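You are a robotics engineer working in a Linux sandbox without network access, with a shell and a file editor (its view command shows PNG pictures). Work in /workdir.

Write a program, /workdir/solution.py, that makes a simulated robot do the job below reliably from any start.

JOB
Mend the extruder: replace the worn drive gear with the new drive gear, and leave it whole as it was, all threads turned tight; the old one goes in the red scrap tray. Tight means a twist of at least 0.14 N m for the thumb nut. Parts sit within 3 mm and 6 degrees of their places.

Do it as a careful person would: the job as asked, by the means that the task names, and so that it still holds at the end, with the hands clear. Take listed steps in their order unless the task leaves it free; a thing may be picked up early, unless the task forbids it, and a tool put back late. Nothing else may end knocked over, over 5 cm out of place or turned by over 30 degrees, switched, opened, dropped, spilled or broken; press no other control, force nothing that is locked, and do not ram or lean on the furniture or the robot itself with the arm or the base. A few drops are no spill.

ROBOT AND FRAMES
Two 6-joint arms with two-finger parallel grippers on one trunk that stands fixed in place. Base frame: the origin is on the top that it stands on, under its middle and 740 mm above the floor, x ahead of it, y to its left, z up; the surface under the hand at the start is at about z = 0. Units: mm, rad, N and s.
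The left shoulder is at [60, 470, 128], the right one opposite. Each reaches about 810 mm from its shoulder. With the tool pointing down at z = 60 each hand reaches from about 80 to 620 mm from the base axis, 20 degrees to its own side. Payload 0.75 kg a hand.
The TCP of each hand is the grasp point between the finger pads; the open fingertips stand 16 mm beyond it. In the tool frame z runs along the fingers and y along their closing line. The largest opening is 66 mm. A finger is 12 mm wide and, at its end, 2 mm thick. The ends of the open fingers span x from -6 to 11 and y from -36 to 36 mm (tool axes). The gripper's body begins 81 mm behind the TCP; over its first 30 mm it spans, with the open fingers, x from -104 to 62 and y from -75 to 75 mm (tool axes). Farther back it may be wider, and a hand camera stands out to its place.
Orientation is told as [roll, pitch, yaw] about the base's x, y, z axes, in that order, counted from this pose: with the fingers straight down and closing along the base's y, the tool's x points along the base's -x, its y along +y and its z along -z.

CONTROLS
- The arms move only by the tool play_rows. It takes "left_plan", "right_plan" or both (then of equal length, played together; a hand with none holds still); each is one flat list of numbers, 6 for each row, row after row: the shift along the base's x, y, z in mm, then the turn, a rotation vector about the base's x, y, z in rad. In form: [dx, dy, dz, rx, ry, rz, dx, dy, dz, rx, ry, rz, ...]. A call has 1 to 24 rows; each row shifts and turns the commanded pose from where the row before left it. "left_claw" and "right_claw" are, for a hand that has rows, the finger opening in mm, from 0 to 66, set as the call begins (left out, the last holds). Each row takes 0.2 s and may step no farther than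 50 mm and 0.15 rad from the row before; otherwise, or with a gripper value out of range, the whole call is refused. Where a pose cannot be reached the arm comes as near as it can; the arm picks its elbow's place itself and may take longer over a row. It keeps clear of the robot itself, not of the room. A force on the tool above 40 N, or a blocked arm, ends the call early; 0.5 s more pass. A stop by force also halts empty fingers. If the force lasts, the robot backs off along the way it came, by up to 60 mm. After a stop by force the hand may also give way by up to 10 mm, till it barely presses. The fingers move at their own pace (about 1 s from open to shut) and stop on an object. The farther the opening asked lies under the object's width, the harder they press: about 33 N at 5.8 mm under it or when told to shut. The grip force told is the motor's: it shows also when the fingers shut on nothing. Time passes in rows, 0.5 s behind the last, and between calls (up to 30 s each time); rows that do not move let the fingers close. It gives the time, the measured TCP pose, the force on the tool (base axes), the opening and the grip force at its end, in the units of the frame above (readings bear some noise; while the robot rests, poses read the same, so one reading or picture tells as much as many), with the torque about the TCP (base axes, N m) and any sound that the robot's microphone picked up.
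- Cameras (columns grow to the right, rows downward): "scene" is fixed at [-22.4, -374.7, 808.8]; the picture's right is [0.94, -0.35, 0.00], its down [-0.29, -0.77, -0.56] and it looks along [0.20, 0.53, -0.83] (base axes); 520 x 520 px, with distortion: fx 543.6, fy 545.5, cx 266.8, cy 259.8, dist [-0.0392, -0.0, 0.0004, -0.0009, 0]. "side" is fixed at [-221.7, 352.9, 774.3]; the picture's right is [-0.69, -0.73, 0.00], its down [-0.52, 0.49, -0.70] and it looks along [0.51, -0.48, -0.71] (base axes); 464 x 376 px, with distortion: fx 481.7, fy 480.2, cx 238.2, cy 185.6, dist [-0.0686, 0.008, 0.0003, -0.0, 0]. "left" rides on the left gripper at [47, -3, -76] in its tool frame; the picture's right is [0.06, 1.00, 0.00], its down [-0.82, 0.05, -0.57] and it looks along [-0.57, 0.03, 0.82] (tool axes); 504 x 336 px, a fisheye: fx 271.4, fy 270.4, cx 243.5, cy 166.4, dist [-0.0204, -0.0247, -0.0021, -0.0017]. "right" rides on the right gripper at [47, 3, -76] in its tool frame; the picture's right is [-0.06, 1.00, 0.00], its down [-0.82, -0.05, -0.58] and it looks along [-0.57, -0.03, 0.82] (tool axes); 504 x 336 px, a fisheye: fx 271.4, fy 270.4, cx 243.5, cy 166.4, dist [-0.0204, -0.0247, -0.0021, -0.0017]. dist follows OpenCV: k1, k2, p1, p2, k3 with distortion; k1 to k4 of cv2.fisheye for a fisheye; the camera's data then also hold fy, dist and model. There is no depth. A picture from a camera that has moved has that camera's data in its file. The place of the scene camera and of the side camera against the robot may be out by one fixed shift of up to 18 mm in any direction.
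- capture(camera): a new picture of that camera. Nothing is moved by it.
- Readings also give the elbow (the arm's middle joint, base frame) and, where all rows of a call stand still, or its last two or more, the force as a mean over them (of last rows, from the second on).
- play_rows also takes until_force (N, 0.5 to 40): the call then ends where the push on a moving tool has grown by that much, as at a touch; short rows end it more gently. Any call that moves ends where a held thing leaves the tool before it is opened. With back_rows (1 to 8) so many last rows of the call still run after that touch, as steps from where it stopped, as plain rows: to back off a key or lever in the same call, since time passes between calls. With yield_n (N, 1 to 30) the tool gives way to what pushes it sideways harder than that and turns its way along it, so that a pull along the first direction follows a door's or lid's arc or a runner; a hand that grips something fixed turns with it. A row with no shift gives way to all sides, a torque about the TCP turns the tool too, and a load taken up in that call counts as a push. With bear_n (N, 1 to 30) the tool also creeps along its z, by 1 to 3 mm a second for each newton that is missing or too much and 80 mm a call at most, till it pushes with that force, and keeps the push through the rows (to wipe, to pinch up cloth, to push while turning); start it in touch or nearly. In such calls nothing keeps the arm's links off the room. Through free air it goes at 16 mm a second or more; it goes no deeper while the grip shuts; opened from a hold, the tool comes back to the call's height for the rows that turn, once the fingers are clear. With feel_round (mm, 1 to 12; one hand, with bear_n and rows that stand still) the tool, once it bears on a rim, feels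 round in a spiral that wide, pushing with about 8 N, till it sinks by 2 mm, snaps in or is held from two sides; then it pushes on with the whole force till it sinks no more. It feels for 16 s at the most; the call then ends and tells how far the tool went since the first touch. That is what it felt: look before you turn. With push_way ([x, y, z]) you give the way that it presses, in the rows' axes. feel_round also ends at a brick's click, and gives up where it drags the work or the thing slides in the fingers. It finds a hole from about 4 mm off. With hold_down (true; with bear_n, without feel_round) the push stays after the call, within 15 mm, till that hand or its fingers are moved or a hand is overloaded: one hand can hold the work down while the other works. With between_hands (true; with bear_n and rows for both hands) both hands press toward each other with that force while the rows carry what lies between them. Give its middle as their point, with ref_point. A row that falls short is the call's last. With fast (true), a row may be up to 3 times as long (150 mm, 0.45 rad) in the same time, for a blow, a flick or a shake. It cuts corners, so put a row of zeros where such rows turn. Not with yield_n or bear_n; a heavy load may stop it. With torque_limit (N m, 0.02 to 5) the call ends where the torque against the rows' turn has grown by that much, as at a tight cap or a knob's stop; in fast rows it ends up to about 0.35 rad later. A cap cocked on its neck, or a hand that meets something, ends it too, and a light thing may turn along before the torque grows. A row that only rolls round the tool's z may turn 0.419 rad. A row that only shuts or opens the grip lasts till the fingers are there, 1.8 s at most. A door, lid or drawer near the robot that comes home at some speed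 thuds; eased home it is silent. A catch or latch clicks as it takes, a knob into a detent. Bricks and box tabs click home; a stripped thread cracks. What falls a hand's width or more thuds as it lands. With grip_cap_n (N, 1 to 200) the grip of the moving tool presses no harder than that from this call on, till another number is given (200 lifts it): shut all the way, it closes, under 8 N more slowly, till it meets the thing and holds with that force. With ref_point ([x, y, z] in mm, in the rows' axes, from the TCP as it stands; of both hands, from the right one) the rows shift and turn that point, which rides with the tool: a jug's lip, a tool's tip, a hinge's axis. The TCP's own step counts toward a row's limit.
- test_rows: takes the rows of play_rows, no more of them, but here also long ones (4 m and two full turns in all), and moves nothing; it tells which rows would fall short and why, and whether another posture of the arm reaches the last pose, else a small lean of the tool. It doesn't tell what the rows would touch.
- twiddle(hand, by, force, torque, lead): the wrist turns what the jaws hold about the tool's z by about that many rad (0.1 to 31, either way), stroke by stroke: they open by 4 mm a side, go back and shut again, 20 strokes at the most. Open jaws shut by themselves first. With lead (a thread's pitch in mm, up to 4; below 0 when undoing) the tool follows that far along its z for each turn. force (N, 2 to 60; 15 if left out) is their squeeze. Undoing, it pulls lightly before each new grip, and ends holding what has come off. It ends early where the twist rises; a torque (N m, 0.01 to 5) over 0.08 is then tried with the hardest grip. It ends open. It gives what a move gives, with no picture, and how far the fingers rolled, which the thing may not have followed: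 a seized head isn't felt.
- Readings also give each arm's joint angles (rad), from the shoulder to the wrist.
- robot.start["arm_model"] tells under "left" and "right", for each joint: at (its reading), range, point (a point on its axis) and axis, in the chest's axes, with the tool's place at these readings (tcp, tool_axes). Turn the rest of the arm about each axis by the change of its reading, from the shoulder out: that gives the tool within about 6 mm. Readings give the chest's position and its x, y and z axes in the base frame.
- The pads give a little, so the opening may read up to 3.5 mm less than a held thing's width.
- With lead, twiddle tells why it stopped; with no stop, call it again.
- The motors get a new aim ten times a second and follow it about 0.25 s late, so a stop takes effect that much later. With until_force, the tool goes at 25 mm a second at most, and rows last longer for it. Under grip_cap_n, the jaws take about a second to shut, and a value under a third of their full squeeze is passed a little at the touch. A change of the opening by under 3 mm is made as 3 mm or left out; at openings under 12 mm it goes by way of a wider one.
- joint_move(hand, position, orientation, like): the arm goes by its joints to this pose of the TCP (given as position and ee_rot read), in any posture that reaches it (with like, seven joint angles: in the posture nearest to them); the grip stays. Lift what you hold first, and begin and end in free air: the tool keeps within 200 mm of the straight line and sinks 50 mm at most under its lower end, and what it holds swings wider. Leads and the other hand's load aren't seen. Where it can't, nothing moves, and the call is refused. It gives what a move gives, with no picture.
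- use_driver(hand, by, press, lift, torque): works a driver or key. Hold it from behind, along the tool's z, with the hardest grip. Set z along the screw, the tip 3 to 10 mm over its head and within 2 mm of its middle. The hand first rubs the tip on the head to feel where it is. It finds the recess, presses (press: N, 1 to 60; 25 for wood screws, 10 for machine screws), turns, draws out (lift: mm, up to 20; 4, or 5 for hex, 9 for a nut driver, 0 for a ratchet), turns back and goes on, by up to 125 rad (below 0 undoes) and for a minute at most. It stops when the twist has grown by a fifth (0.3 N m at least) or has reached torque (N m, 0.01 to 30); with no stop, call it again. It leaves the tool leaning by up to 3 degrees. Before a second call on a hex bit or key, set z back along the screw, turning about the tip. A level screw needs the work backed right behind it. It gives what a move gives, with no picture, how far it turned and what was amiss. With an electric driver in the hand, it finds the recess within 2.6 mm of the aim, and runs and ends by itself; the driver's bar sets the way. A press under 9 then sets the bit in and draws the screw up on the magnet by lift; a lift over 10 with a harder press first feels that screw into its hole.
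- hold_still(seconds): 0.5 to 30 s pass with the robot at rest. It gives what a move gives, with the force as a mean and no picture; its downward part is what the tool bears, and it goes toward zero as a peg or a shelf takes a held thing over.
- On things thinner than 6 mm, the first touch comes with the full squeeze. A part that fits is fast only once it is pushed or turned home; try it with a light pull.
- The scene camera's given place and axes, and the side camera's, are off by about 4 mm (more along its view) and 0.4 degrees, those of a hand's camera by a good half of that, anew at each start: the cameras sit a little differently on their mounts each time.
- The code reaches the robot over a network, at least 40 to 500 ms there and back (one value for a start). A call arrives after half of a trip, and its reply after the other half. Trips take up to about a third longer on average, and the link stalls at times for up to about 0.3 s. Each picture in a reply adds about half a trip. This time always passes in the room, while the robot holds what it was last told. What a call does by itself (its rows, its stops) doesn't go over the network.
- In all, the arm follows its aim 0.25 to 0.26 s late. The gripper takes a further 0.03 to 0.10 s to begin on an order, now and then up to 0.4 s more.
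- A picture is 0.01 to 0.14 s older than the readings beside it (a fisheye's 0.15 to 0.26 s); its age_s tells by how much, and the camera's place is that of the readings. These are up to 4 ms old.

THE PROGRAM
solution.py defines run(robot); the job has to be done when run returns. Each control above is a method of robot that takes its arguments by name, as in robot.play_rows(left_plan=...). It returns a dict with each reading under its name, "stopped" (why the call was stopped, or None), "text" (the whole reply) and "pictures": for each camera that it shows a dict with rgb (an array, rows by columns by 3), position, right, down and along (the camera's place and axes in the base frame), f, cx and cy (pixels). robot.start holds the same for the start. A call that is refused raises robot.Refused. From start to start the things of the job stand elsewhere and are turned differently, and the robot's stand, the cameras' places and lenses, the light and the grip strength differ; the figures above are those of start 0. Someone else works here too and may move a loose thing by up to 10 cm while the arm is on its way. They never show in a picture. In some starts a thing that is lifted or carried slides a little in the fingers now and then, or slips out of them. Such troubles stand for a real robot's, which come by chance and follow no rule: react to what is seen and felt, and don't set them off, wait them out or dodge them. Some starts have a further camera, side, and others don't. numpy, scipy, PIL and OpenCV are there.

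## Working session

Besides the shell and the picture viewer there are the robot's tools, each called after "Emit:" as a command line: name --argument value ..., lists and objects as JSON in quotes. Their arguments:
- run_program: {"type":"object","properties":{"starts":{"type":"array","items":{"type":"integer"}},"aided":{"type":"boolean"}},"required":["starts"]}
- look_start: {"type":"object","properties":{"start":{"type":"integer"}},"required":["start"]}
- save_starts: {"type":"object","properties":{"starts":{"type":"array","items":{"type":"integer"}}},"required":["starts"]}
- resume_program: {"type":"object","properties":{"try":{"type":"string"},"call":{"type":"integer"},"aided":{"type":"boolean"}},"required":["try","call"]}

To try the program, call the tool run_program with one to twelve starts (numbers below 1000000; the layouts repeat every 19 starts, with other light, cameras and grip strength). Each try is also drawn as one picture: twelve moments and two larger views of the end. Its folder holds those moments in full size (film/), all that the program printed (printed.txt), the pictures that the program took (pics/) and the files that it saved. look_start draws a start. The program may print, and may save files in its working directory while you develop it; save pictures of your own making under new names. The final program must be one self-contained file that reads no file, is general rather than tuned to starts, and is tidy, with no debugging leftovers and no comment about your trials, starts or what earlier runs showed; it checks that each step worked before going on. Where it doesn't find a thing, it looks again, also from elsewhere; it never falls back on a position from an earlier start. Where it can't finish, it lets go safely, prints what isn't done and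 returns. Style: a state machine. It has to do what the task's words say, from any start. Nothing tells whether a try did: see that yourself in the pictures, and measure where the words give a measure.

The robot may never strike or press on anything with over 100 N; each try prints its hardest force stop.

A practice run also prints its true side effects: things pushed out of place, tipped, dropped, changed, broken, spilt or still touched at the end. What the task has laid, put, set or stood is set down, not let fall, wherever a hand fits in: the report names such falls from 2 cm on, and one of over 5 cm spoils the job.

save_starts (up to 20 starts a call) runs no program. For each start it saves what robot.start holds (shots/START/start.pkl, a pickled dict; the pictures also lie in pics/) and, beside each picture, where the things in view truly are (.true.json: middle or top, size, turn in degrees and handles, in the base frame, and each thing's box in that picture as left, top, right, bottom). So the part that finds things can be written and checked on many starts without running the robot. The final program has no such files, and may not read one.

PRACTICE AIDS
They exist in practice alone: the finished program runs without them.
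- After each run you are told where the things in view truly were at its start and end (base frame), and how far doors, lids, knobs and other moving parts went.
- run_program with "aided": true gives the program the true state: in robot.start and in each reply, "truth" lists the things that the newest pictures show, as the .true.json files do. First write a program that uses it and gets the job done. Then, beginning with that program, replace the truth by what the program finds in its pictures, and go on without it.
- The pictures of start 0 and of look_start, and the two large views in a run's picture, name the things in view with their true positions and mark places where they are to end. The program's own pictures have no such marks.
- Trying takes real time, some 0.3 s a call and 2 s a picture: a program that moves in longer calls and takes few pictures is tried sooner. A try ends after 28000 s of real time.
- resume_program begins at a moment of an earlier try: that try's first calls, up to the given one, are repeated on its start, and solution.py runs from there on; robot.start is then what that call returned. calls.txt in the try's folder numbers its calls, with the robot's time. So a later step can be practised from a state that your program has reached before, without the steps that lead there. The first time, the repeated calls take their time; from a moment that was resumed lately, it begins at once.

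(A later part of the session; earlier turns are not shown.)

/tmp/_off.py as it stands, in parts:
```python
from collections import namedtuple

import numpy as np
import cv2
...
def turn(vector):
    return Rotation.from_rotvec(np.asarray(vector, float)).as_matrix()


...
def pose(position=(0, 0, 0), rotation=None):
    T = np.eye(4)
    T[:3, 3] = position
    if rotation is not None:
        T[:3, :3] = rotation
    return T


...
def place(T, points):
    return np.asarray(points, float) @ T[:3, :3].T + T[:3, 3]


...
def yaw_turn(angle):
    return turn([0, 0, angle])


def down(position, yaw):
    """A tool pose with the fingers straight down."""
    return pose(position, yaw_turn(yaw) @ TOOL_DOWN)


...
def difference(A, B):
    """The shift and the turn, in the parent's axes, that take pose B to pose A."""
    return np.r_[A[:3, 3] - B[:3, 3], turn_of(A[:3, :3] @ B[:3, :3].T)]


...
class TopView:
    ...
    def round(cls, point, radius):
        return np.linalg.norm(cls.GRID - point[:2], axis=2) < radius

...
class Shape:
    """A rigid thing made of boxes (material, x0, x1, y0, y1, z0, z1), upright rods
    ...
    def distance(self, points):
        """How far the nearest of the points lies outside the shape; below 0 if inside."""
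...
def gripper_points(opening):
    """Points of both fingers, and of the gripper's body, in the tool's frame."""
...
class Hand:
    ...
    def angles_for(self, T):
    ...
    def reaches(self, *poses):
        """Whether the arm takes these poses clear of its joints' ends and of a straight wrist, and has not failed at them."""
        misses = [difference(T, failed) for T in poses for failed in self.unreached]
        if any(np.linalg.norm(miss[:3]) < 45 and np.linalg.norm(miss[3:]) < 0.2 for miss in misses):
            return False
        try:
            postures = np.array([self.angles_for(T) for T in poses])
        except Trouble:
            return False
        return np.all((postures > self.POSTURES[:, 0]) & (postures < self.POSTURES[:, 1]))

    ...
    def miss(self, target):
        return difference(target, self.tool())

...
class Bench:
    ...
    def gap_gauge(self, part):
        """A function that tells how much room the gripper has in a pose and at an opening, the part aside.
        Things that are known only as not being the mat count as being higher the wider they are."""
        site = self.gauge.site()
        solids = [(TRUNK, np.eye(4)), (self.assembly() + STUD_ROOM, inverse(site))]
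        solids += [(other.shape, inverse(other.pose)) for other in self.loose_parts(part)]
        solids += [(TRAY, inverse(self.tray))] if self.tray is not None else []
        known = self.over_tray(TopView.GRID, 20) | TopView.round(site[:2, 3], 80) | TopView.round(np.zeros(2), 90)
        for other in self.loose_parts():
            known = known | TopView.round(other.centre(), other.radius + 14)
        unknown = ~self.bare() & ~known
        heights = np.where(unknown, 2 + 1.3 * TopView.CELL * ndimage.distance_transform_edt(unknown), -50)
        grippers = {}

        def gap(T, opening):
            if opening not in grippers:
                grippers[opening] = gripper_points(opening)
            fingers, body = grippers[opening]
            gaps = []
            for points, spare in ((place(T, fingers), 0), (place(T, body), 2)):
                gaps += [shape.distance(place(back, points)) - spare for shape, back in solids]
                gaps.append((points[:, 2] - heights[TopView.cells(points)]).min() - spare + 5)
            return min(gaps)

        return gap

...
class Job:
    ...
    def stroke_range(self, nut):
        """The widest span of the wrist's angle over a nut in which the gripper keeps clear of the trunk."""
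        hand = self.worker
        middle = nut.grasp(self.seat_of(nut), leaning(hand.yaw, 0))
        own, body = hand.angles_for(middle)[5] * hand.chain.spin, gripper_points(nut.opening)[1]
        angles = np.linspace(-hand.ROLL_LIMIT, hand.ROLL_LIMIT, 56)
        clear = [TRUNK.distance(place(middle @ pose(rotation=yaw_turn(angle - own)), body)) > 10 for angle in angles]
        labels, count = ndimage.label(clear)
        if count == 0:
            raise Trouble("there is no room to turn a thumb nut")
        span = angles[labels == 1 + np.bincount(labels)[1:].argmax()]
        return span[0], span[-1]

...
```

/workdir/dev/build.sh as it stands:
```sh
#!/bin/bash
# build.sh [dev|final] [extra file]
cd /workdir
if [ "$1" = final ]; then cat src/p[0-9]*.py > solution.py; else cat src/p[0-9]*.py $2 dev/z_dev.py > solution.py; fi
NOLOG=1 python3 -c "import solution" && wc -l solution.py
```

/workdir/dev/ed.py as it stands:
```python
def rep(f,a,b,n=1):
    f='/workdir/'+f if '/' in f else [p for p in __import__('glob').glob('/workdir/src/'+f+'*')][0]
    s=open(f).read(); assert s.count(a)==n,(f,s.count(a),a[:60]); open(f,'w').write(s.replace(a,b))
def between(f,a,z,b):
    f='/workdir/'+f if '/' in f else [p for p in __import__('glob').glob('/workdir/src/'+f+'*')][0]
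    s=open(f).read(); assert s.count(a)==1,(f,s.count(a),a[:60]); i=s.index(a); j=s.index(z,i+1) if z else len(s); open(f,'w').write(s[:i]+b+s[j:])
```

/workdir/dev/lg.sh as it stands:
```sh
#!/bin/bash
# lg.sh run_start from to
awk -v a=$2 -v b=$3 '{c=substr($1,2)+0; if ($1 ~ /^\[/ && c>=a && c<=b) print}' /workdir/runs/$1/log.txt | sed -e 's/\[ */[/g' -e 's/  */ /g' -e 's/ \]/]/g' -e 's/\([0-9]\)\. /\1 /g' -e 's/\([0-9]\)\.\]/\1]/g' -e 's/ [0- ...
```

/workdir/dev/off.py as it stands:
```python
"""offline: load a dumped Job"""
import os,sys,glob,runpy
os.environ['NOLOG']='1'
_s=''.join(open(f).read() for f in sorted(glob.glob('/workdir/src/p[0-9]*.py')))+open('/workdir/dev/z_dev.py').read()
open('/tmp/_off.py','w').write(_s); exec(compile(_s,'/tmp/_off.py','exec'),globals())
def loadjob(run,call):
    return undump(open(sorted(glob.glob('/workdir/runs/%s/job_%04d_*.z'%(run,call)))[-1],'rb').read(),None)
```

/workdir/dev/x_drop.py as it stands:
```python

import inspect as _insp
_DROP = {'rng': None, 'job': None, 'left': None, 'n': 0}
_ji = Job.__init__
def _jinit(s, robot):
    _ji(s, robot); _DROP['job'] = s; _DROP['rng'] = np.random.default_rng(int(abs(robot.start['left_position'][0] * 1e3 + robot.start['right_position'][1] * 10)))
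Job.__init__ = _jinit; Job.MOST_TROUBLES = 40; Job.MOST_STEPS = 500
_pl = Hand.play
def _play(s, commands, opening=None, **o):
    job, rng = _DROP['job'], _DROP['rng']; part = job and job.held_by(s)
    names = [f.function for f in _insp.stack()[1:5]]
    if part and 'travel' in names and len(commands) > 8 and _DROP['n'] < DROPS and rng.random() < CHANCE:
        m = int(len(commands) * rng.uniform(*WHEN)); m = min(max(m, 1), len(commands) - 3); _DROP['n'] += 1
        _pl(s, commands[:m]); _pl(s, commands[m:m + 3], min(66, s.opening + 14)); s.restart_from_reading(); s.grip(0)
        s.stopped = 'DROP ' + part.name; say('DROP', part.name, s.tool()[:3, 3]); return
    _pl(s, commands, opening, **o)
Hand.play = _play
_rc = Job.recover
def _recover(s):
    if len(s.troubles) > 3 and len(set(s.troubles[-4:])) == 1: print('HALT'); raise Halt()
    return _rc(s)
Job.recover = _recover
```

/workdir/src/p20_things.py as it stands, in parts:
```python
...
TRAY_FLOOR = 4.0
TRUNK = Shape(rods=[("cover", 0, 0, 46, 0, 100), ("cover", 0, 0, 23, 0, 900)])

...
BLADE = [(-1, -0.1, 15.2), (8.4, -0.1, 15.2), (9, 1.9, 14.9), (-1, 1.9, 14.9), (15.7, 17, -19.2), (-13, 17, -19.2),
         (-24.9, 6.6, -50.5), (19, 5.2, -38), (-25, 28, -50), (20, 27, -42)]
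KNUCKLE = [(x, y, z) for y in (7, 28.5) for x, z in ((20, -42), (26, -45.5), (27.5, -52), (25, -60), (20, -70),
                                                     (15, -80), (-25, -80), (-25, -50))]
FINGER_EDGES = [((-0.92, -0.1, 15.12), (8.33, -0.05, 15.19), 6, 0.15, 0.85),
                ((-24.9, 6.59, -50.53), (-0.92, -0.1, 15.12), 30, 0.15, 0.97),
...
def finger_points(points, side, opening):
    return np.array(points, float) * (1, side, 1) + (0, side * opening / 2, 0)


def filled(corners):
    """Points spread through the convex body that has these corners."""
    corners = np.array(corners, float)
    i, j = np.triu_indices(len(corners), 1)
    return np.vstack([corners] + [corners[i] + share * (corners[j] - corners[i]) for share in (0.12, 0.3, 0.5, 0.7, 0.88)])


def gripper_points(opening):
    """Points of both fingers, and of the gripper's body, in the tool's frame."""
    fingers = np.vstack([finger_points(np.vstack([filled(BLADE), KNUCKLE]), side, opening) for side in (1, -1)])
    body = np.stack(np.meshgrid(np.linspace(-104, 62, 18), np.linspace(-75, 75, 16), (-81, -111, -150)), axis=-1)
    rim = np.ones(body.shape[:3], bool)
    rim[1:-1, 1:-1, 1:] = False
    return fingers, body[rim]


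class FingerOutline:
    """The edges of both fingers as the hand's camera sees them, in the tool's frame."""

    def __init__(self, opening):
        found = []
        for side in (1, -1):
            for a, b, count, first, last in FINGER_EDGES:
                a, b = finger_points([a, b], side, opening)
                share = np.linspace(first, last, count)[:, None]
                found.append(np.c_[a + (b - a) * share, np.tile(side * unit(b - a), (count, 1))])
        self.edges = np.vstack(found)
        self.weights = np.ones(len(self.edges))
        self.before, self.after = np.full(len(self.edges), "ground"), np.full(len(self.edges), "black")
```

Emit:
run_program --starts '[10,14]' --aided true

```text
start 10: the program ran to its end; ended at 2247 s after 1232 calls; force stops 0; side effects: none; picture: runs/025_start10/film.png
truly, at the start (base frame, mm): new drive gear middle [230.0, 148.0, 7.0], turned -119.0 degrees; heat sink middle [255.0, 80.0, 58.0], turned -90.0 degrees; spacer middle [275.0, 60.0, 69.0], turned -90.0 degrees; spacer middle [235.0, 100.0, 69.0], turned -90.0 degrees; cooling fan middle [255.0, 80.0, 80.0], turned -90.0 degrees; thumb nut middle [275.0, 60.0, 93.0], turned -90.0 degrees; thumb nut middle [235.0, 100.0, 93.0], turned -90.0 degrees; red scrap tray top [161.0, -100.0, 4.0], turned -96.0 degrees; scrap tray middle [161.0, -100.0, 14.0], turned -96.0 degrees; extruder leaflet middle [584.0, 113.0, 133.0], turned -82.0 degrees; oil can middle [650.0, -220.0, 93.0], turned -70.0 degrees
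truly, at the end (base frame, mm): heat sink middle [256.0, 79.0, 58.0], turned -90.0 degrees; spacer middle [275.0, 60.0, 69.0], turned -89.0 degrees; spacer middle [236.0, 100.0, 69.0], turned -90.0 degrees; cooling fan middle [254.0, 80.0, 80.0], turned -90.0 degrees; thumb nut middle [275.0, 60.0, 93.0], turned 81.0 degrees; thumb nut middle [235.0, 100.0, 93.0], turned 176.0 degrees; worn drive gear middle [160.0, -102.0, 13.0], turned -52.0 degrees; red scrap tray top [161.0, -100.0, 4.0], turned -96.0 degrees; scrap tray middle [161.0, -100.0, 14.0], turned -96.0 degrees; spider abdomen middle [273.0, -694.0, 54.0], turned 0.0 degrees; extruder leaflet middle [584.0, 113.0, 133.0], turned -82.0 degrees
T@153 set_down:  9 (left hand): the held thing left the tool; the commanded 
T@552 pick_up: the left arm did not get where it was sent
T@568 pick_up: the new gear lies the other way up
T@596 set_down:  12 (left hand): the held thing left the tool; the commanded
T@709 fit:  6 (left hand): the held thing left the tool; the commanded 
T@1063 set_down: the left arm did not get where it was sent
The new gear is fitted, the extruder is whole and tight, and the worn gear lies in the tray.

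start 14: the program ran to its end; ended at 1513 s after 981 calls; force stops 0; side effects: none; picture: runs/025_start14/film.png
truly, at the start (base frame, mm): new drive gear middle [124.0, 147.0, 9.0], turned -146.0 degrees; heat sink middle [255.0, 80.0, 58.0], turned -90.0 degrees; spacer middle [275.0, 60.0, 69.0], turned -90.0 degrees; spacer middle [235.0, 100.0, 69.0], turned -90.0 degrees; cooling fan middle [255.0, 80.0, 80.0], turned -90.0 degrees; thumb nut middle [275.0, 60.0, 93.0], turned -90.0 degrees; thumb nut middle [235.0, 100.0, 93.0], turned -90.0 degrees; red scrap tray top [316.0, -153.0, 4.0], turned -107.0 degrees; extruder leaflet middle [458.0, 172.0, 133.0], turned -97.0 degrees; scrap tray middle [316.0, -153.0, 14.0], turned -107.0 degrees
truly, at the end (base frame, mm): heat sink middle [256.0, 81.0, 58.0], turned -90.0 degrees; spacer middle [276.0, 60.0, 69.0], turned -101.0 degrees; spacer middle [236.0, 100.0, 69.0], turned -90.0 degrees; cooling fan middle [256.0, 80.0, 80.0], turned -90.0 degrees; thumb nut middle [275.0, 60.0, 93.0], turned 73.0 degrees; thumb nut middle [235.0, 100.0, 93.0], turned 76.0 degrees; worn drive gear middle [318.0, -155.0, 13.0], turned -53.0 degrees; red scrap tray top [316.0, -153.0, 4.0], turned -107.0 degrees; scrap tray middle [316.0, -153.0, 14.0], turned -107.0 degrees; extruder leaflet middle [458.0, 172.0, 133.0], turned -97.0 degrees; spider abdomen middle [274.0, -694.0, 54.0], turned 0.0 degrees
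T@355 set_down:  12 (left hand): the held thing left the tool; the commanded
The new gear is fitted, the extruder is whole and tight, and the worn gear lies in the tray.
```

```bash
cd /workdir; W=170 dev/lg.sh 025_start10 535 556; echo ...; W=170 dev/lg.sh 025_start10 1045 1070; grep -n "STATE" runs/025_start10/log.txt | awk -F'STATE' '{split($1,a,"["); split(a[2],b," "); printf "%s:%s ", b[1], $2}' | sed -e "s/[(),']//g" -e 's/thumb //g' -e 's/  */ /g'
```

```text
535 move l feel [146 294 19.8] miss [0.2 0.9 -0.2 0 -0 -0] F [0 0.4 1.1] op 14.1
536 move l feel [146 294 18.4] miss [-0.2 0.9 -0.7 0.2 0.2 -0.4] F [-1.5 -1.1 6.4] op 14.1
537 move l feel [146 294 17.1] miss [-0.4 0.9 -2 0.2 0.2 -0.3] F [-2.2 0.1 9.4] op 14.1
539 grip 30.5 -> 30.0 0.1 F [0.9 0.2 0.2]
540 move l lift [146.4 292.9 54.2] miss [0.6 -2.6 2 -0.4 0.2 -0.4] F [0 0.2 -2.3] op 30.0
540 STATE pick_up ('new gear', 'loose')
543 move l travel [201 346.3 92.1] miss [0.6 0.4 -0.2 -0.1 -0.3 0.7] F [0.7 -0.1 1.7] op 30.0
545 fit 71 gear ag 0.90 n 156 moved [2.3 1.8 -0.3 0.2 -0.1 -1.1]
546 move l pick_up [173.7 323.9 45.1] miss [-3.4 -0.6 0.2 0.1 -0 -0.1] F [0.1 -0.4 1.2] op 30.0
548 fit 72 gear ag 0.85 n 155 moved [-0.3 0.4 -0 0 0 0.8]
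549 TEXT left hand out of reach, approached as far as the arm can: row 6 (row 6: the arm would meet the robot's body; short by 4.0 mm and 0.0 rad)
549 move l pick_up [162.3 311.5 23.1] miss [-10.2 -8.5 -14.9 0.1 0.1 -0.8] F [0.9 0.6 2] op 30.0
551 fit 73 gear ag 0.93 n 155 moved [0.1 -0 -0.3 0.2 0 0.2]
551 side new gear True []
552 TEXT left hand out of reach, approached as far as the arm can: row 2 (row 2: the arm would meet the robot's body; short by 4.0 mm and 0.0 rad)
552 TROUBLE pick_up Trouble the left arm did not get where it was sent
552 STATE recover ('new gear', 'loose')
554 grip 30.0 -> 30.0 0.0 F [-1 -0.6 0.8]
556 move l lift [171.4 323.5 138] miss [1 -3.9 1.9 -0.4 -0.2 0.8] F [-0.6 0.1 -1.3] op 30.0
...
1046 fit 196 nut ag 0.57 n 107 moved [-0.1 -0.4 -0.1 -0 -0 0]
1046 fit 197 nut ag 0.53 n 103 moved [0 -0.5 0 1.5 0.1 0.1]
1046 hold thumb nut [-1.1 -0.1 9.7] lean 142.1
1046 STATE set_down ('thumb nut', 'held')
1049 move l travel [154 289.7 115.7] miss [0.6 -2.1 -0.5 -0.1 0.5 0.1] F [0.5 -1.1 0.8] op 20.5
1051 fit 198 nut ag 0.65 n 107 moved [-0.2 -0 0.1 0 -0 0]
1051 fit 199 nut ag 0.77 n 112 moved [0.1 0.9 -3.4 -2.6 -0.1 -0.1]
1051 hold thumb nut [0.1 -0.1 6.4] lean 139.5
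1052 move l let_down [154 289.7 29.7] miss [-0 -0 2.6 -0 0.1 -0.2] F [1.5 -0.1 0.4] op 20.5
1054 fit 200 nut ag 0.54 n 113 moved [-0 0 0.1 0.2 0 0]
1054 fit 201 nut ag 0.71 n 107 moved [-0.2 -1.1 4.6 4 0.2 0.1]
1054 hold thumb nut [-1.6 -0.2 10.7] lean 143.5
1055 move l let_down [157.3 292.8 21.1] miss [3.6 -1.7 -0.1 -0.1 -0.7 -0] F [-2.4 -0.1 1] op 20.5
1056 move l feel [157.3 292.8 19.7] miss [3.1 -1.4 -0.2 -0.2 -0.7 -0.2] F [-1.4 0.6 0.3] op 20.5
1057 move l feel [157.3 292.8 18.3] miss [3.9 -1.3 -0.3 -0.4 -0.8 0] F [-0.8 0.6 1.2] op 20.5
1058 move l feel [157.3 292.8 16.9] miss [3.3 -2 -0.5 -0.5 -0.8 -0.1] F [-0.8 0.2 1.4] op 20.5
1059 move l feel [157.3 292.8 15.5] miss [3.5 -1.9 -1.4 0 -1 0.1] F [-1.1 6.8 10.1] op 20.5
1060 move l feel [157.3 292.8 14.1] miss [3.5 -1.9 -2.8 0 -1 0] F [1 8.4 16.3] op 20.5
1062 grip 36.1 -> 36.1 0.0 F [0.4 2.2 1.4]
1063 TEXT left hand out of reach, approached as far as the arm can: row 5 (row 5: the arm would meet the robot's body; short by 3.0 mm and 0.0 rad)
1063 TROUBLE set_down Trouble the left arm did not get where it was sent
1063 STATE recover ('thumb nut', 'loose')
1065 grip 36.5 -> 36.5 0.0 F [0.9 -0.2 -0.9]
1067 move l lift [153 295.8 138] miss [0.9 -0.3 0.1 0 0.5 0] F [-0.4 0.1 -1.9] op 36.5
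1068 STATE pick_up ('thumb nut', 'loose')
1070 move l travel [95.7 238.4 100.2] miss [1.4 1.3 -0.9 0.2 -0.3 -0] F [0.2 -1.4 1] op 36.5
0: prepare None 9: locate None 27: survey None 58: unscrew nut fitted 148: set_down nut held 153: recover nut held 158: search nut lost 161: unscrew nut fitted 253: set_down nut held 270: lift_off fan fitted 293: set_down fan held 308: lift_off spacer fitted 328: set_down spacer held 342: lift_off spacer fitted 367: set_down spacer held 381: lift_off heat sink fitted 407: set_down heat sink held 423: lift_off worn gear fitted 441: set_down worn gear held 456: pick_up worn gear loose 463: search worn gear lost 466: pick_up worn gear loose 486: scrap worn gear held 504: pick_up new gear loose 522: set_down new gear held 540: pick_up new gear loose 552: recover new gear loose 557: pick_up new gear loose 568: recover new gear loose 573: pick_up new gear loose 594: set_down new gear held 596: recover new gear held 599: search new gear lost 605: pick_up new gear loose 623: set_down new gear held 640: pick_up new gear loose 659: fit new gear held 688: check_seat new gear askew 690: pick_up heat sink loose 708: fit heat sink held 709: recover heat sink held 713: search heat sink lost 716: pick_up heat sink loose 738: fit heat sink held 770: check_seat heat sink askew 772: pick_up spacer loose 790: fit spacer held 821: check_seat spacer askew 823: pick_up spacer loose 839: fit spacer held 869: check_seat spacer askew 871: pick_up fan loose 888: fit fan held 916: check_seat fan askew 918: pick_up nut loose 938: fit nut held 954: screw_on nut started 1026: check_seat nut askew 1029: pick_up nut loose 1046: set_down nut held 1063: recover nut loose 1068: pick_up nut loose 1086: set_down nut held 1101: pick_up nut loose 1119: fit nut held 1134: screw_on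 nut started 1215: check_seat nut askew 1218: inspect nut fitted 1225: finish nut fitted 
```

View /workdir/runs/025_start10/film.png

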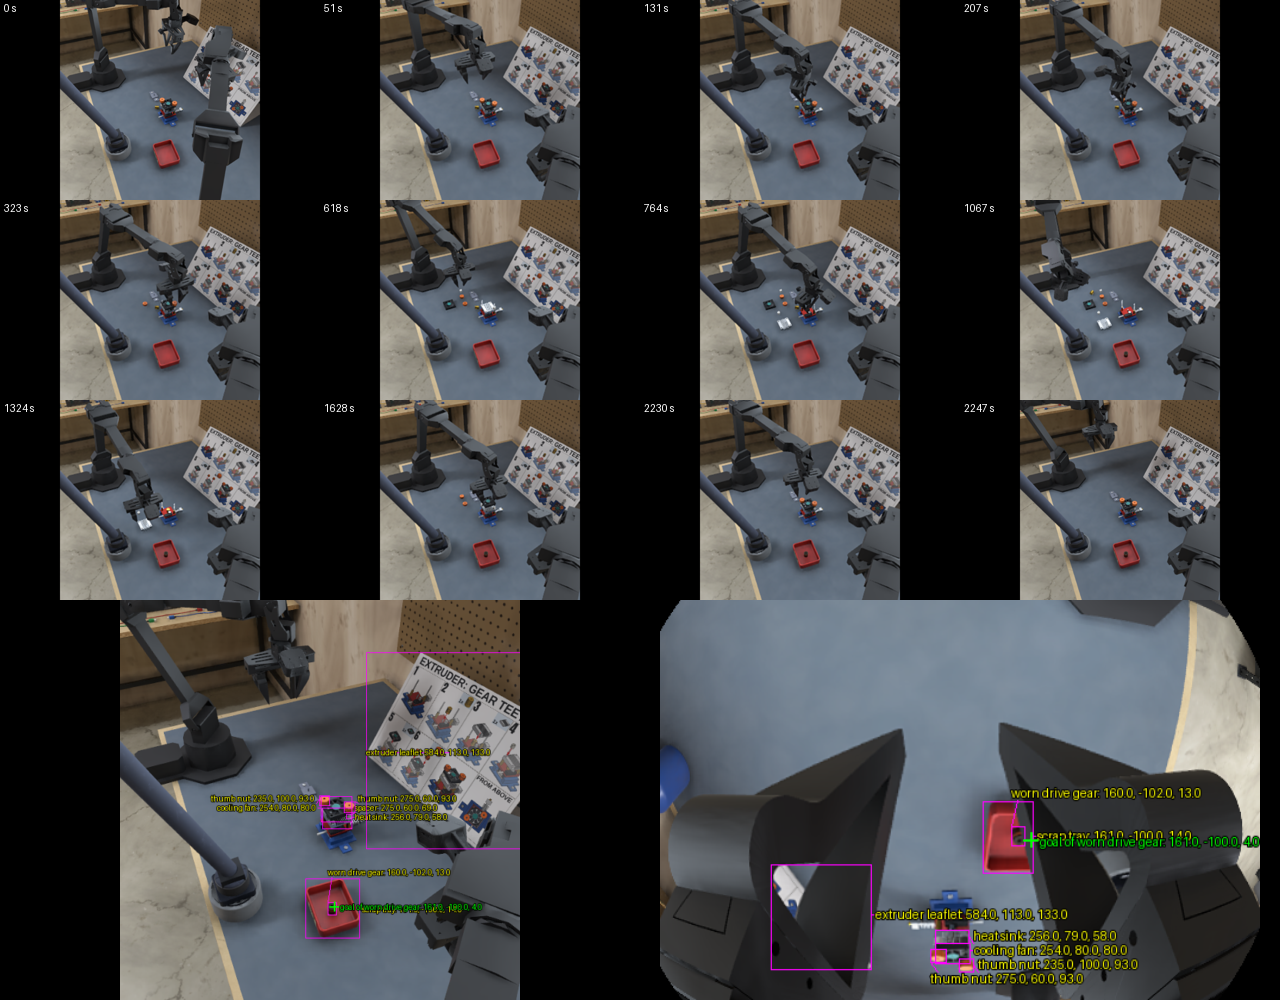

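```bash
cd /workdir; cat > /tmp/q.py <<'E'
import sys; sys.path.insert(0,'/workdir/dev')
import off; from off import *
for c in (557,1068):
    j=loadjob('025_start10',c); h=j.hands[0]
    for T in h.unreached[-1:]:
        a=h.angles_for(T); print(c,T.round(2),a.round(2))
        f,b=gripper_points(30); P=place(T,b); print('body min dist to shoulder axis',np.linalg.norm(P[:,:2]-h.chain.points[0][:2],axis=1).min(), P[np.linalg.norm(P[:,:2]-h.chain.points[0][:2],axis=1).argmin()], 'min z',P[:,2].min())
        Tm=np.eye(4)
        for ax,pt,ang in zip(h.chain.axes,h.chain.points,a-h.chain.zero):
            print(place(Tm,pt).round()); R=turn(ax*ang); Tm=Tm@pose(pt-R@pt,R)
E
python3 /tmp/q.py; grep -h "would meet" runs/0[12]*/log.txt | wc -l; grep -l "would meet" runs/0[12]*/log.txt
```

```text
557 [[ -0.56  -0.7   -0.44 161.05]
 [ -0.55   0.71  -0.43 310.17]
 [  0.62  -0.    -0.79  21.02]
 [  0.     0.     0.     1.  ]] [ 0.37 -0.08  2.65  0.75  0.98  0.65]
body min dist to shoulder axis 109.67380887829233 [136.63 391.33  92.96] min z 20.81996625471356
[ 60. 470.  80.]
[ 60. 470. 128.]
[ 94. 457. 432.]
[195. 418. 264.]
[245. 399. 179.]
[204. 351.  96.]
1068 [[  0.42   0.7   -0.58 152.83]
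 [  0.43  -0.72  -0.55 295.3 ]
 [ -0.8   -0.02  -0.6   52.65]
 [  0.     0.     0.     1.  ]] [ 0.3  -0.01  2.6   0.85  1.22 -2.58]
body min dist to shoulder axis 116.09341215821303 [144.99 390.69 108.02] min z 50.70488308975393
[ 60. 470.  80.]
[ 60. 470. 128.]
[113. 454. 429.]
[214. 422. 259.]
[265. 407. 174.]
[209. 347. 109.]
5
runs/021_start14/log.txt
runs/025_start10/log.txt
```

```bash
cd /workdir; cat > /tmp/e.py <<'E'
import sys; sys.path.insert(0,'dev')
from ed import *
rep('p30','''        """Whether the arm takes these poses clear of its joints' ends and of a straight wrist, and has not failed at them."""
        misses = [difference(T, failed) for T in poses for failed in self.unreached]
        if any(np.linalg.norm(miss[:3]) < 45 and np.linalg.norm(miss[3:]) < 0.2 for miss in misses):
            return False
''','''        """Whether the arm takes these poses clear of its own foot, of its joints' ends and of a straight wrist,
        and has not failed at them before."""
        misses = [difference(T, failed) for T in poses for failed in self.unreached]
        if any(np.linalg.norm(miss[:3]) < 45 and np.linalg.norm(miss[3:]) < 0.2 for miss in misses):
            return False
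        if min(ARM_FOOT.distance(place(T, GRIPPER_BODY) - self.chain.shoulder) for T in poses) < 0:
            return False
''')
rep('p20','''TRUNK = Shape(''','''ARM_FOOT = Shape(rods=[("cover", 0, 0, 130, -128, 20)])
TRUNK = Shape(''')
between('p20','def gripper_points(opening):','class FingerOutline:','''def both_fingers(opening):
    return np.vstack([finger_points(np.vstack([filled(BLADE), KNUCKLE]), side, opening) for side in (1, -1)])


''')
rep('p20','''FINGER_EDGES = [''','''GRIPPER_BODY = np.array([(x, y, z) for x in np.linspace(-104, 62, 18) for y in np.linspace(-75, 75, 16)
                         for z in (-81, -111, -150) if z == -81 or x in (-104, 62) or abs(y) == 75])
FINGER_EDGES = [''')
rep('p40','''        grippers = {}

        def gap(T, opening):
            if opening not in grippers:
                grippers[opening] = gripper_points(opening)
            fingers, body = grippers[opening]
            gaps = []
            for points, spare in ((place(T, fingers), 0), (place(T, body), 2)):
''','''
        def gap(T, opening):
            gaps = []
            for points, spare in ((place(T, both_fingers(opening)), 0), (place(T, GRIPPER_BODY), 2)):
''')
rep('p20','def both_fingers(opening):','@cache\ndef both_fingers(opening):')
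rep('p00','from collections import namedtuple\n','from collections import namedtuple\nfrom functools import cache\n')
rep('p50','''        own, body = hand.angles_for(middle)[5] * hand.chain.spin, gripper_points(nut.opening)[1]
''','''        own = hand.angles_for(middle)[5] * hand.chain.spin
''')
rep('p50','''        clear = [TRUNK.distance(place(middle @ pose(rotation=yaw_turn(angle - own)), body)) > 10 for angle in angles]
''','''        clear = [TRUNK.distance(place(middle @ pose(rotation=yaw_turn(angle - own)), GRIPPER_BODY)) > 10 for angle in angles]
''')
E
python3 /tmp/e.py; grep -n "gripper_points" src/*.py dev/*.py; sed -n '/^def finger_points/,/^class FingerOutline/p' src/p20_things.py
cat > /tmp/q.py <<'E'
import sys; sys.path.insert(0,'/workdir/dev')
import off; from off import *
j=loadjob('025_start10',557); print(len(GRIPPER_BODY))
for h in j.hands:
    h.unreached=[]
    print(h.side,'home',h.reaches(h.home))
    for z in (12,138):
      print('z',z)
      for x in range(420,60,-40):
        print('%4d'%x,''.join('#' if h.reaches(down((x,y,z),h.yaw)) else ('+' if any(h.reaches(down((x,y,z),h.yaw+d)) for d in (-.8,.8,1.57,-1.57)) else '.') for y in range(400,-401,-20)))
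    break
E
python3 /tmp/q.py
```

```text
def finger_points(points, side, opening):
    return np.array(points, float) * (1, side, 1) + (0, side * opening / 2, 0)


def filled(corners):
    """Points spread through the convex body that has these corners."""
    corners = np.array(corners, float)
    i, j = np.triu_indices(len(corners), 1)
    return np.vstack([corners] + [corners[i] + share * (corners[j] - corners[i]) for share in (0.12, 0.3, 0.5, 0.7, 0.88)])


@cache
def both_fingers(opening):
    return np.vstack([finger_points(np.vstack([filled(BLADE), KNUCKLE]), side, opening) for side in (1, -1)])


class FingerOutline:
416
left home True
z 12
 420 #####################....................
 380 ######################...................
 340 #######################..................
 300 ########################.................
 260 ++#######################................
 220 ...++#####################...............
 180 .....+####################...............
 140 .......####################..............
 100 .......####################..............
z 138
 420 ###################......................
 380 ####################.....................
 340 ######################...................
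 300 #######################..................
 260 #######################..................
 220 ########################.................
 180 #########################................
 140 #########################................
 100 #########################................
```

```bash
cd /workdir; cp -r src /tmp/src_025; (echo "DROPS, CHANCE, WHEN = 5, 0.35, (0.2, 0.9)"; cat dev/x_drop.py) > /tmp/x.py; dev/build.sh dev /tmp/x.py
```

```text
2157 solution.py
```

Emit:
run_program --starts '[21,22,26,30,35,24,25,31]' --aided true

```text
start 21: the program ran to its end; ended at 2059 s after 1251 calls; force stops 0; side effects: none; picture: runs/026_start21/film.png
truly, at the start (base frame, mm): new drive gear middle [98.0, -105.0, 9.0], turned -117.0 degrees; heat sink middle [255.0, -20.0, 58.0], turned -90.0 degrees; spacer middle [275.0, -40.0, 69.0], turned -90.0 degrees; spacer middle [235.0, 0.0, 69.0], turned -90.0 degrees; cooling fan middle [255.0, -20.0, 80.0], turned -90.0 degrees; thumb nut middle [275.0, -40.0, 93.0], turned -90.0 degrees; thumb nut middle [235.0, 0.0, 93.0], turned -90.0 degrees; red scrap tray top [368.0, -98.0, 4.0], turned -103.0 degrees; extruder leaflet middle [543.0, 37.0, 133.0], turned -87.0 degrees; scrap tray middle [368.0, -98.0, 14.0], turned -103.0 degrees; oil can middle [650.0, -320.0, 93.0], turned -70.0 degrees
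truly, at the end (base frame, mm): heat sink middle [254.0, -20.0, 58.0], turned -90.0 degrees; cooling fan middle [254.0, -20.0, 80.0], turned -90.0 degrees; thumb nut middle [275.0, -40.0, 93.0], turned 126.0 degrees; thumb nut middle [235.0, 0.0, 93.0], turned 163.0 degrees; worn drive gear middle [370.0, -98.0, 13.0], turned 169.0 degrees; red scrap tray top [368.0, -98.0, 4.0], turned -103.0 degrees; scrap tray middle [368.0, -98.0, 14.0], turned -103.0 degrees
T@150 set_down: DROP thumb nut
T@246 set_down: DROP thumb nut
T@315 set_down: DROP spacer
T@459 fit: DROP new gear
T@492 set_down: DROP new gear
T@507 pick_up: the new gear lies the other way up
T@539 set_down: something is in the way of the new gear
T@745 check_seat: the spacer does not sit in its place
T@784 fit: the spacer does not go on
The new gear is fitted, the extruder is whole and tight, and the worn gear lies in the tray.

start 22: the program ran to its end; ended at 1974 s after 1229 calls; force stops 0; side effects: none; picture: runs/026_start22/film.png
truly, at the start (base frame, mm): new drive gear middle [304.0, 50.0, 9.0], turned 67.0 degrees; heat sink middle [155.0, 80.0, 58.0], turned -90.0 degrees; cooling fan middle [155.0, 80.0, 80.0], turned -90.0 degrees; thumb nut middle [175.0, 60.0, 93.0], turned -90.0 degrees; thumb nut middle [135.0, 100.0, 93.0], turned -90.0 degrees; red scrap tray top [161.0, -61.0, 4.0], turned 30.0 degrees; extruder leaflet middle [473.0, 110.0, 133.0], turned -82.0 degrees; spider abdomen middle [174.0, -694.0, 54.0], turned 0.0 degrees; long spider leg middle [182.0, -764.0, 43.0], turned 0.0 degrees; pen pot middle [550.0, -674.0, 49.0], turned -90.0 degrees; oil can middle [550.0, -220.0, 93.0], turned -70.0 degrees
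truly, at the end (base frame, mm): heat sink middle [154.0, 80.0, 58.0], turned -90.0 degrees; spacer middle [135.0, 99.0, 69.0], turned 177.0 degrees; cooling fan middle [154.0, 80.0, 80.0], turned -90.0 degrees; thumb nut middle [175.0, 60.0, 93.0], turned -110.0 degrees; thumb nut middle [135.0, 100.0, 93.0], turned 112.0 degrees; worn drive gear middle [160.0, -61.0, 13.0], turned -116.0 degrees; red scrap tray top [161.0, -61.0, 4.0], turned 30.0 degrees; scrap tray middle [161.0, -61.0, 14.0], turned 30.0 degrees; extruder leaflet middle [482.0, 98.0, 133.0], turned -84.0 degrees; oil can middle [550.0, -220.0, 93.0], turned -70.0 degrees; spider abdomen middle [174.0, -694.0, 54.0], turned 0.0 degrees
T@249 set_down: DROP thumb nut
T@313 set_down: DROP spacer
T@452 fit: DROP new gear
T@525 set_down: DROP new gear
T@551 set_down: DROP new gear
T@580 set_down: the left arm did not get where it was sent
T@611 pick_up: the new gear lies the other way up
The new gear is fitted, the extruder is whole and tight, and the worn gear lies in the tray.

start 26: the program ran to its end; ended at 1709 s after 1070 calls; force stops 1, the hardest at 44 N; side effects: ex worn was dropped, not set down; picture: runs/026_start26/film.png
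truly, at the start (base frame, mm): new drive gear middle [92.0, 84.0, 9.0], turned -18.0 degrees; heat sink middle [255.0, 80.0, 58.0], turned -90.0 degrees; spacer middle [275.0, 60.0, 69.0], turned -90.0 degrees; spacer middle [235.0, 100.0, 69.0], turned -90.0 degrees; cooling fan middle [255.0, 80.0, 80.0], turned -90.0 degrees; thumb nut middle [275.0, 60.0, 93.0], turned -90.0 degrees; thumb nut middle [235.0, 100.0, 93.0], turned -90.0 degrees; red scrap tray top [158.0, -23.0, 4.0], turned -99.0 degrees; extruder leaflet middle [469.0, 183.0, 133.0], turned -107.0 degrees; scrap tray middle [158.0, -23.0, 14.0], turned -99.0 degrees
truly, at the end (base frame, mm): heat sink middle [255.0, 81.0, 58.0], turned -90.0 degrees; spacer middle [275.0, 59.0, 69.0], turned -103.0 degrees; cooling fan middle [255.0, 81.0, 80.0], turned -90.0 degrees; thumb nut middle [275.0, 60.0, 93.0], turned 75.0 degrees; thumb nut middle [235.0, 100.0, 93.0], turned 73.0 degrees; worn drive gear middle [158.0, -24.0, 13.0], turned -91.0 degrees; red scrap tray top [158.0, -23.0, 4.0], turned -99.0 degrees; extruder leaflet middle [475.0, 180.0, 133.0], turned -106.0 degrees; scrap tray middle [158.0, -23.0, 14.0], turned -99.0 degrees; spider abdomen middle [273.0, -694.0, 54.0], turned 0.0 degrees
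T@435 scrap: DROP worn gear
T@470 pick_up: the left arm did not get where it was sent
T@472 recover:  2 (left hand): the force on the tool passed its limit at 44
T@514 set_down: DROP worn gear
T@542 scrap: DROP worn gear
The new gear is fitted, the extruder is whole and tight, and the worn gear lies in the tray.

start 30: the program ran to its end; ended at 2040 s after 1228 calls; force stops 0; side effects: repair bench oil can was pushed out of place; picture: runs/026_start30/film.png
truly, at the start (base frame, mm): new drive gear middle [170.0, 69.0, 9.0], turned -173.0 degrees; heat sink middle [255.0, -20.0, 58.0], turned -90.0 degrees; spacer middle [275.0, -40.0, 69.0], turned -90.0 degrees; spacer middle [235.0, 0.0, 69.0], turned -90.0 degrees; cooling fan middle [255.0, -20.0, 80.0], turned -90.0 degrees; thumb nut middle [275.0, -40.0, 93.0], turned -90.0 degrees; thumb nut middle [235.0, 0.0, 93.0], turned -90.0 degrees; red scrap tray top [360.0, 13.0, 4.0], turned 50.0 degrees; scrap tray middle [360.0, 13.0, 14.0], turned 50.0 degrees; extruder leaflet middle [577.0, 48.0, 133.0], turned -84.0 degrees; oil can middle [650.0, -320.0, 93.0], turned -70.0 degrees
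truly, at the end (base frame, mm): heat sink middle [254.0, -20.0, 58.0], turned -90.0 degrees; spacer middle [276.0, -39.0, 69.0], turned -89.0 degrees; cooling fan middle [255.0, -19.0, 80.0], turned -90.0 degrees; thumb nut middle [275.0, -40.0, 93.0], turned -103.0 degrees; thumb nut middle [235.0, 0.0, 93.0], turned 137.0 degrees; worn drive gear middle [359.0, 11.0, 13.0], turned -101.0 degrees; red scrap tray top [360.0, 13.0, 4.0], turned 50.0 degrees; scrap tray middle [360.0, 13.0, 14.0], turned 50.0 degrees
T@365 set_down: DROP spacer
T@573 fit: DROP heat sink
T@705 fit: DROP spacer
T@716 pick_up: the right arm did not get where it was sent
T@782 fit: DROP spacer
T@901 fit: DROP thumb nut
The new gear is fitted, the extruder is whole and tight, and the worn gear lies in the tray.

start 35: the program ran to its end; ended at 1938 s after 1089 calls; force stops 0; side effects: none; picture: runs/026_start35/film.png
truly, at the start (base frame, mm): new drive gear middle [325.0, 180.0, 9.0], turned -139.0 degrees; heat sink middle [255.0, -20.0, 58.0], turned -90.0 degrees; spacer middle [275.0, -40.0, 69.0], turned -90.0 degrees; spacer middle [235.0, 0.0, 69.0], turned -90.0 degrees; cooling fan middle [255.0, -20.0, 80.0], turned -90.0 degrees; thumb nut middle [275.0, -40.0, 93.0], turned -90.0 degrees; thumb nut middle [235.0, 0.0, 93.0], turned -90.0 degrees; red scrap tray top [235.0, -164.0, 4.0], turned 60.0 degrees; extruder leaflet middle [491.0, 24.0, 133.0], turned -83.0 degrees; scrap tray middle [235.0, -164.0, 14.0], turned 60.0 degrees
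truly, at the end (base frame, mm): heat sink middle [255.0, -20.0, 58.0], turned -90.0 degrees; spacer middle [235.0, 0.0, 69.0], turned -127.0 degrees; cooling fan middle [254.0, -20.0, 80.0], turned -90.0 degrees; thumb nut middle [275.0, -40.0, 93.0], turned 123.0 degrees; thumb nut middle [235.0, 0.0, 93.0], turned -161.0 degrees; worn drive gear middle [236.0, -166.0, 13.0], turned -71.0 degrees; red scrap tray top [235.0, -164.0, 4.0], turned 60.0 degrees; scrap tray middle [235.0, -164.0, 14.0], turned 60.0 degrees; extruder leaflet middle [491.0, 24.0, 133.0], turned -83.0 degrees
T@152 set_down: DROP thumb nut
T@477 set_down: DROP new gear
T@536 fit: DROP new gear
T@960 fit: DROP thumb nut
The new gear is fitted, the extruder is whole and tight, and the worn gear lies in the tray.

start 24: the program ran to its end; ended at 2017 s after 1106 calls; force stops 0; side effects: none; picture: runs/026_start24/film.png
truly, at the start (base frame, mm): new drive gear middle [279.0, 162.0, 9.0], turned 2.0 degrees; heat sink middle [205.0, 30.0, 58.0], turned -90.0 degrees; spacer middle [225.0, 10.0, 69.0], turned -90.0 degrees; spacer middle [185.0, 50.0, 69.0], turned -90.0 degrees; cooling fan middle [205.0, 30.0, 80.0], turned -90.0 degrees; thumb nut middle [225.0, 10.0, 93.0], turned -90.0 degrees; thumb nut middle [185.0, 50.0, 93.0], turned -90.0 degrees; red scrap tray top [284.0, -147.0, 4.0], turned -78.0 degrees; extruder leaflet middle [481.0, 114.0, 133.0], turned -89.0 degrees; scrap tray middle [284.0, -147.0, 14.0], turned -78.0 degrees; oil can middle [600.0, -270.0, 93.0], turned -70.0 degrees
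truly, at the end (base frame, mm): heat sink middle [206.0, 29.0, 58.0], turned -90.0 degrees; spacer middle [225.0, 9.0, 69.0], turned -89.0 degrees; spacer middle [186.0, 50.0, 69.0], turned -90.0 degrees; cooling fan middle [206.0, 29.0, 80.0], turned -90.0 degrees; thumb nut middle [225.0, 10.0, 93.0], turned 28.0 degrees; thumb nut middle [185.0, 50.0, 93.0], turned 72.0 degrees; worn drive gear middle [285.0, -148.0, 13.0], turned 109.0 degrees; red scrap tray top [285.0, -147.0, 4.0], turned -78.0 degrees; scrap tray middle [285.0, -147.0, 14.0], turned -78.0 degrees; extruder leaflet middle [481.0, 114.0, 133.0], turned -89.0 degrees; oil can middle [600.0, -270.0, 93.0], turned -70.0 degrees
T@484 scrap: DROP worn gear
T@782 fit: DROP thumb nut
T@959 fit: DROP thumb nut
The new gear is fitted, the extruder is whole and tight, and the worn gear lies in the tray.

start 25: the program ran to its end; ended at 611 s after 405 calls; force stops 0; side effects: none; picture: runs/026_start25/film.png
truly, at the start (base frame, mm): new drive gear middle [103.0, 137.0, 9.0], turned 8.0 degrees; heat sink middle [205.0, 30.0, 58.0], turned -90.0 degrees; spacer middle [225.0, 10.0, 69.0], turned -90.0 degrees; spacer middle [185.0, 50.0, 69.0], turned -90.0 degrees; cooling fan middle [205.0, 30.0, 80.0], turned -90.0 degrees; thumb nut middle [225.0, 10.0, 93.0], turned -90.0 degrees; thumb nut middle [185.0, 50.0, 93.0], turned -90.0 degrees; red scrap tray top [185.0, -152.0, 4.0], turned 38.0 degrees; extruder leaflet middle [483.0, 133.0, 133.0], turned -91.0 degrees; scrap tray middle [185.0, -152.0, 14.0], turned 38.0 degrees
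truly, at the end (base frame, mm): new drive gear middle [103.0, 137.0, 9.0], turned 8.0 degrees; heat sink middle [205.0, 31.0, 58.0], turned -90.0 degrees; spacer middle [235.0, 261.0, 6.0], turned -91.0 degrees; spacer middle [136.0, 178.0, 6.0], turned -88.0 degrees; cooling fan middle [284.0, 226.0, 6.0], turned -90.0 degrees; thumb nut middle [153.0, 223.0, 7.0], turned 153.0 degrees; thumb nut middle [188.0, 261.0, 7.0], turned 151.0 degrees; red scrap tray top [185.0, -152.0, 4.0], turned 38.0 degrees; scrap tray middle [185.0, -152.0, 14.0], turned 38.0 degrees; extruder leaflet middle [483.0, 133.0, 133.0], turned -91.0 degrees; oil can middle [600.0, -270.0, 93.0], turned -70.0 degrees
T@326 set_down: DROP spacer
T@358 set_down: DROP spacer
T@380 lift_off:  1 (left hand): the held thing left the tool; the commanded 
T@387 search: the extruder cannot be made out
T@393 search: the extruder cannot be made out
T@399 search: the extruder cannot be made out
T@405 search: the extruder cannot be made out
HALT

start 31: the program ran to its end; ended at 1847 s after 1118 calls; force stops 0; side effects: none; picture: runs/026_start31/film.png
truly, at the start (base frame, mm): new drive gear middle [122.0, -79.0, 9.0], turned 0.0 degrees; heat sink middle [205.0, -20.0, 58.0], turned -90.0 degrees; spacer middle [225.0, -40.0, 69.0], turned -90.0 degrees; spacer middle [185.0, 0.0, 69.0], turned -90.0 degrees; cooling fan middle [205.0, -20.0, 80.0], turned -90.0 degrees; thumb nut middle [225.0, -40.0, 93.0], turned -90.0 degrees; thumb nut middle [185.0, 0.0, 93.0], turned -90.0 degrees; red scrap tray top [100.0, -168.0, 4.0], turned -104.0 degrees; extruder leaflet middle [459.0, 97.0, 133.0], turned -107.0 degrees; scrap tray middle [100.0, -168.0, 14.0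], turned -104.0 degrees; oil can middle [600.0, -320.0, 93.0], turned -70.0 degrees
truly, at the end (base frame, mm): new drive gear middle [205.0, -20.0, 40.0], turned 47.0 degrees; heat sink middle [206.0, -19.0, 58.0], turned 90.0 degrees; spacer middle [225.0, -39.0, 69.0], turned -90.0 degrees; spacer middle [185.0, 1.0, 69.0], turned -162.0 degrees; cooling fan middle [204.0, -20.0, 80.0], turned -90.0 degrees; thumb nut middle [225.0, -40.0, 93.0], turned 119.0 degrees; thumb nut middle [194.0, -209.0, 7.0], turned 154.0 degrees; worn drive gear middle [97.0, -166.0, 13.0], turned -55.0 degrees; red scrap tray top [97.0, -168.0, 4.0], turned -102.0 degrees; scrap tray middle [97.0, -168.0, 14.0], turned -102.0 degrees; extruder leaflet middle [595.0, 113.0, 133.0], turned -93.0 degrees; oil can middle [600.0, -320.0, 93.0], turned -70.0 degrees
T@290 set_down: DROP fan
T@517 fit: DROP heat sink
T@585 pick_up: the heat sink lies the other way up
T@683 fit: DROP heat sink
T@810 fit: DROP spacer
T@888 fit: DROP fan
T@1109 pick_up: there is no way to grasp the thumb nut
T@1112 pick_up: there is no way to grasp the thumb nut
T@1115 pick_up: there is no way to grasp the thumb nut
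T@1118 pick_up: there is no way to grasp the thumb nut
HALT
```

View /workdir/runs/026_start31/film.png

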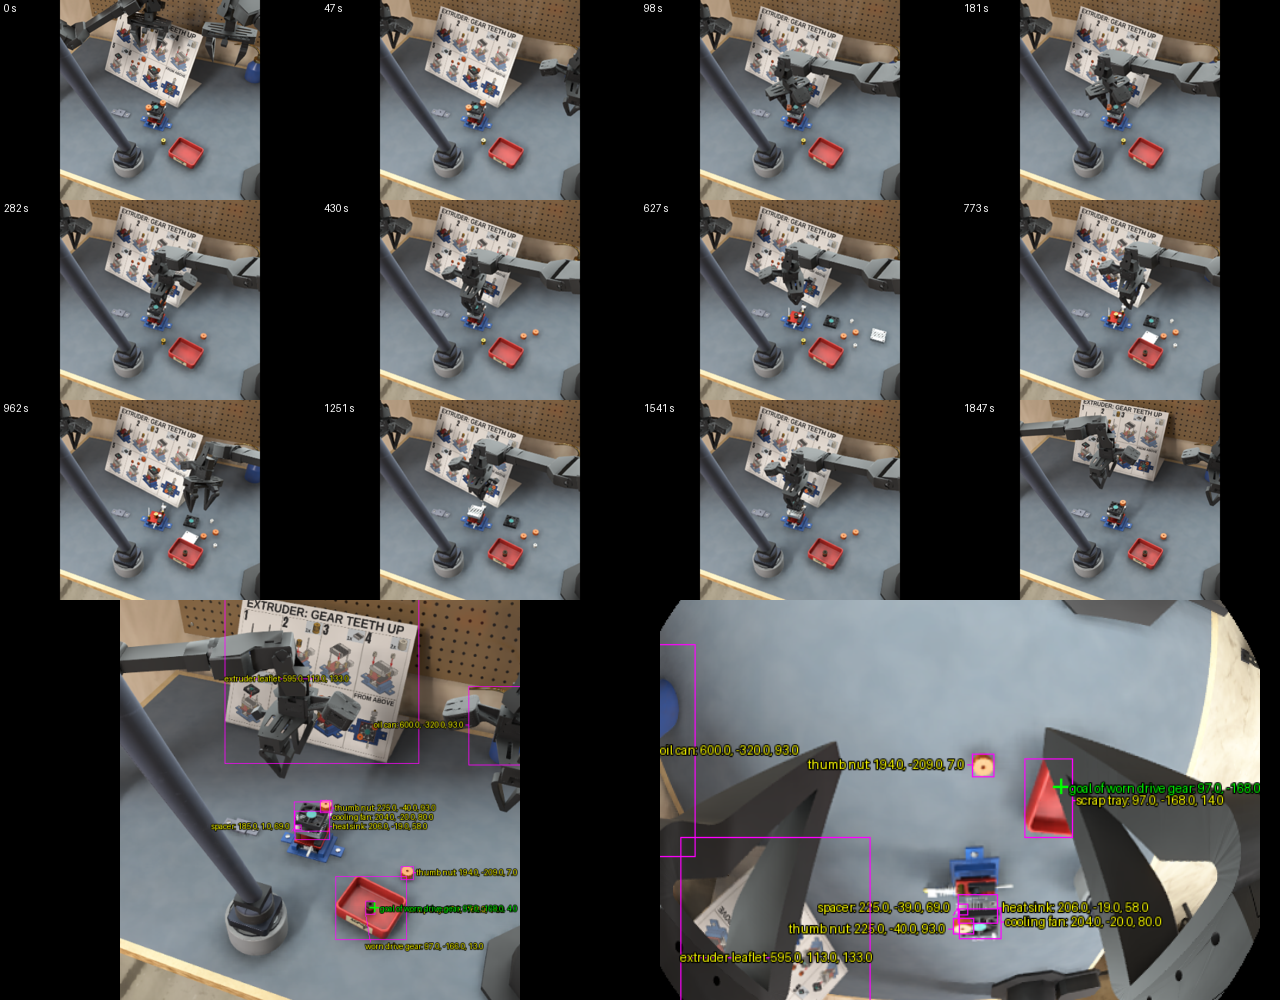

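```bash
cd /workdir; cat > dev/states.sh <<'E'
#!/bin/bash
grep -E "STATE|DROP [a-z]" /workdir/runs/$1/log.txt | grep -v TROUBLE | awk -v a=${2:-0} -v b=${3:-99999} '{c=substr($1,2)+0; if(c>=a&&c<=b){$1="";$2="";printf "%d:%s ", c, $0}}' | sed -e "s/[(),']//g" -e 's/thumb //g' -e 's/STATE//g' -e 's/  */ /g' -e 's/: /:/g'; echo
E
chmod +x dev/states.sh; dev/states.sh 026_start31 280
```

```text
287:set_down fan held 290:DROP fan [ 255.1 -154.47 136.37] 290:recover fan held 293:search fan lost 296:lift_off spacer fitted 317:set_down spacer held 332:lift_off spacer fitted 353:set_down spacer held 369:lift_off heat sink fitted 397:set_down heat sink held 412:lift_off worn gear fitted 435:scrap worn gear held 452:pick_up new gear loose 469:fit new gear held 496:check_seat new gear askew 498:pick_up heat sink loose 514:fit heat sink held 517:DROP heat sink [208.01 -77.23 139.68] 517:recover heat sink held 520:search heat sink lost 576:pick_up heat sink loose 585:recover heat sink loose 590:pick_up heat sink loose 609:set_down heat sink held 627:pick_up heat sink loose 645:set_down heat sink held 663:pick_up heat sink loose 680:fit heat sink held 683:DROP heat sink [ 251.37 -301.2 137.95] 683:recover heat sink held 686:search heat sink lost 689:pick_up heat sink loose 705:fit heat sink held 742:check_seat heat sink askew 744:pick_up spacer loose 762:fit spacer held 789:check_seat spacer askew 791:pick_up spacer loose 807:fit spacer held 810:DROP spacer [ 177.55 -122.82 137.21] 810:recover spacer held 813:search spacer lost 819:pick_up spacer loose 836:fit spacer held 866:check_seat spacer askew 868:pick_up fan loose 885:fit fan held 888:DROP fan [207.64 -41.34 138.23] 888:recover fan held 891:search fan lost 912:pick_up fan loose 928:fit fan held 956:check_seat fan askew 958:pick_up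 nut loose 974:fit nut held 991:screw_on nut started 1065:check_seat nut askew 1068:pick_up nut loose 1071:search nut lost 1083:pick_up nut loose 1087:pick_up nut loose 1090:pick_up nut loose 1093:search nut lost 1109:pick_up nut loose 1109:recover nut loose 1112:pick_up nut loose 1112:recover nut loose 1115:pick_up nut loose 1115:recover nut loose 1118:pick_up nut loose 1118:recover nut loose 
```

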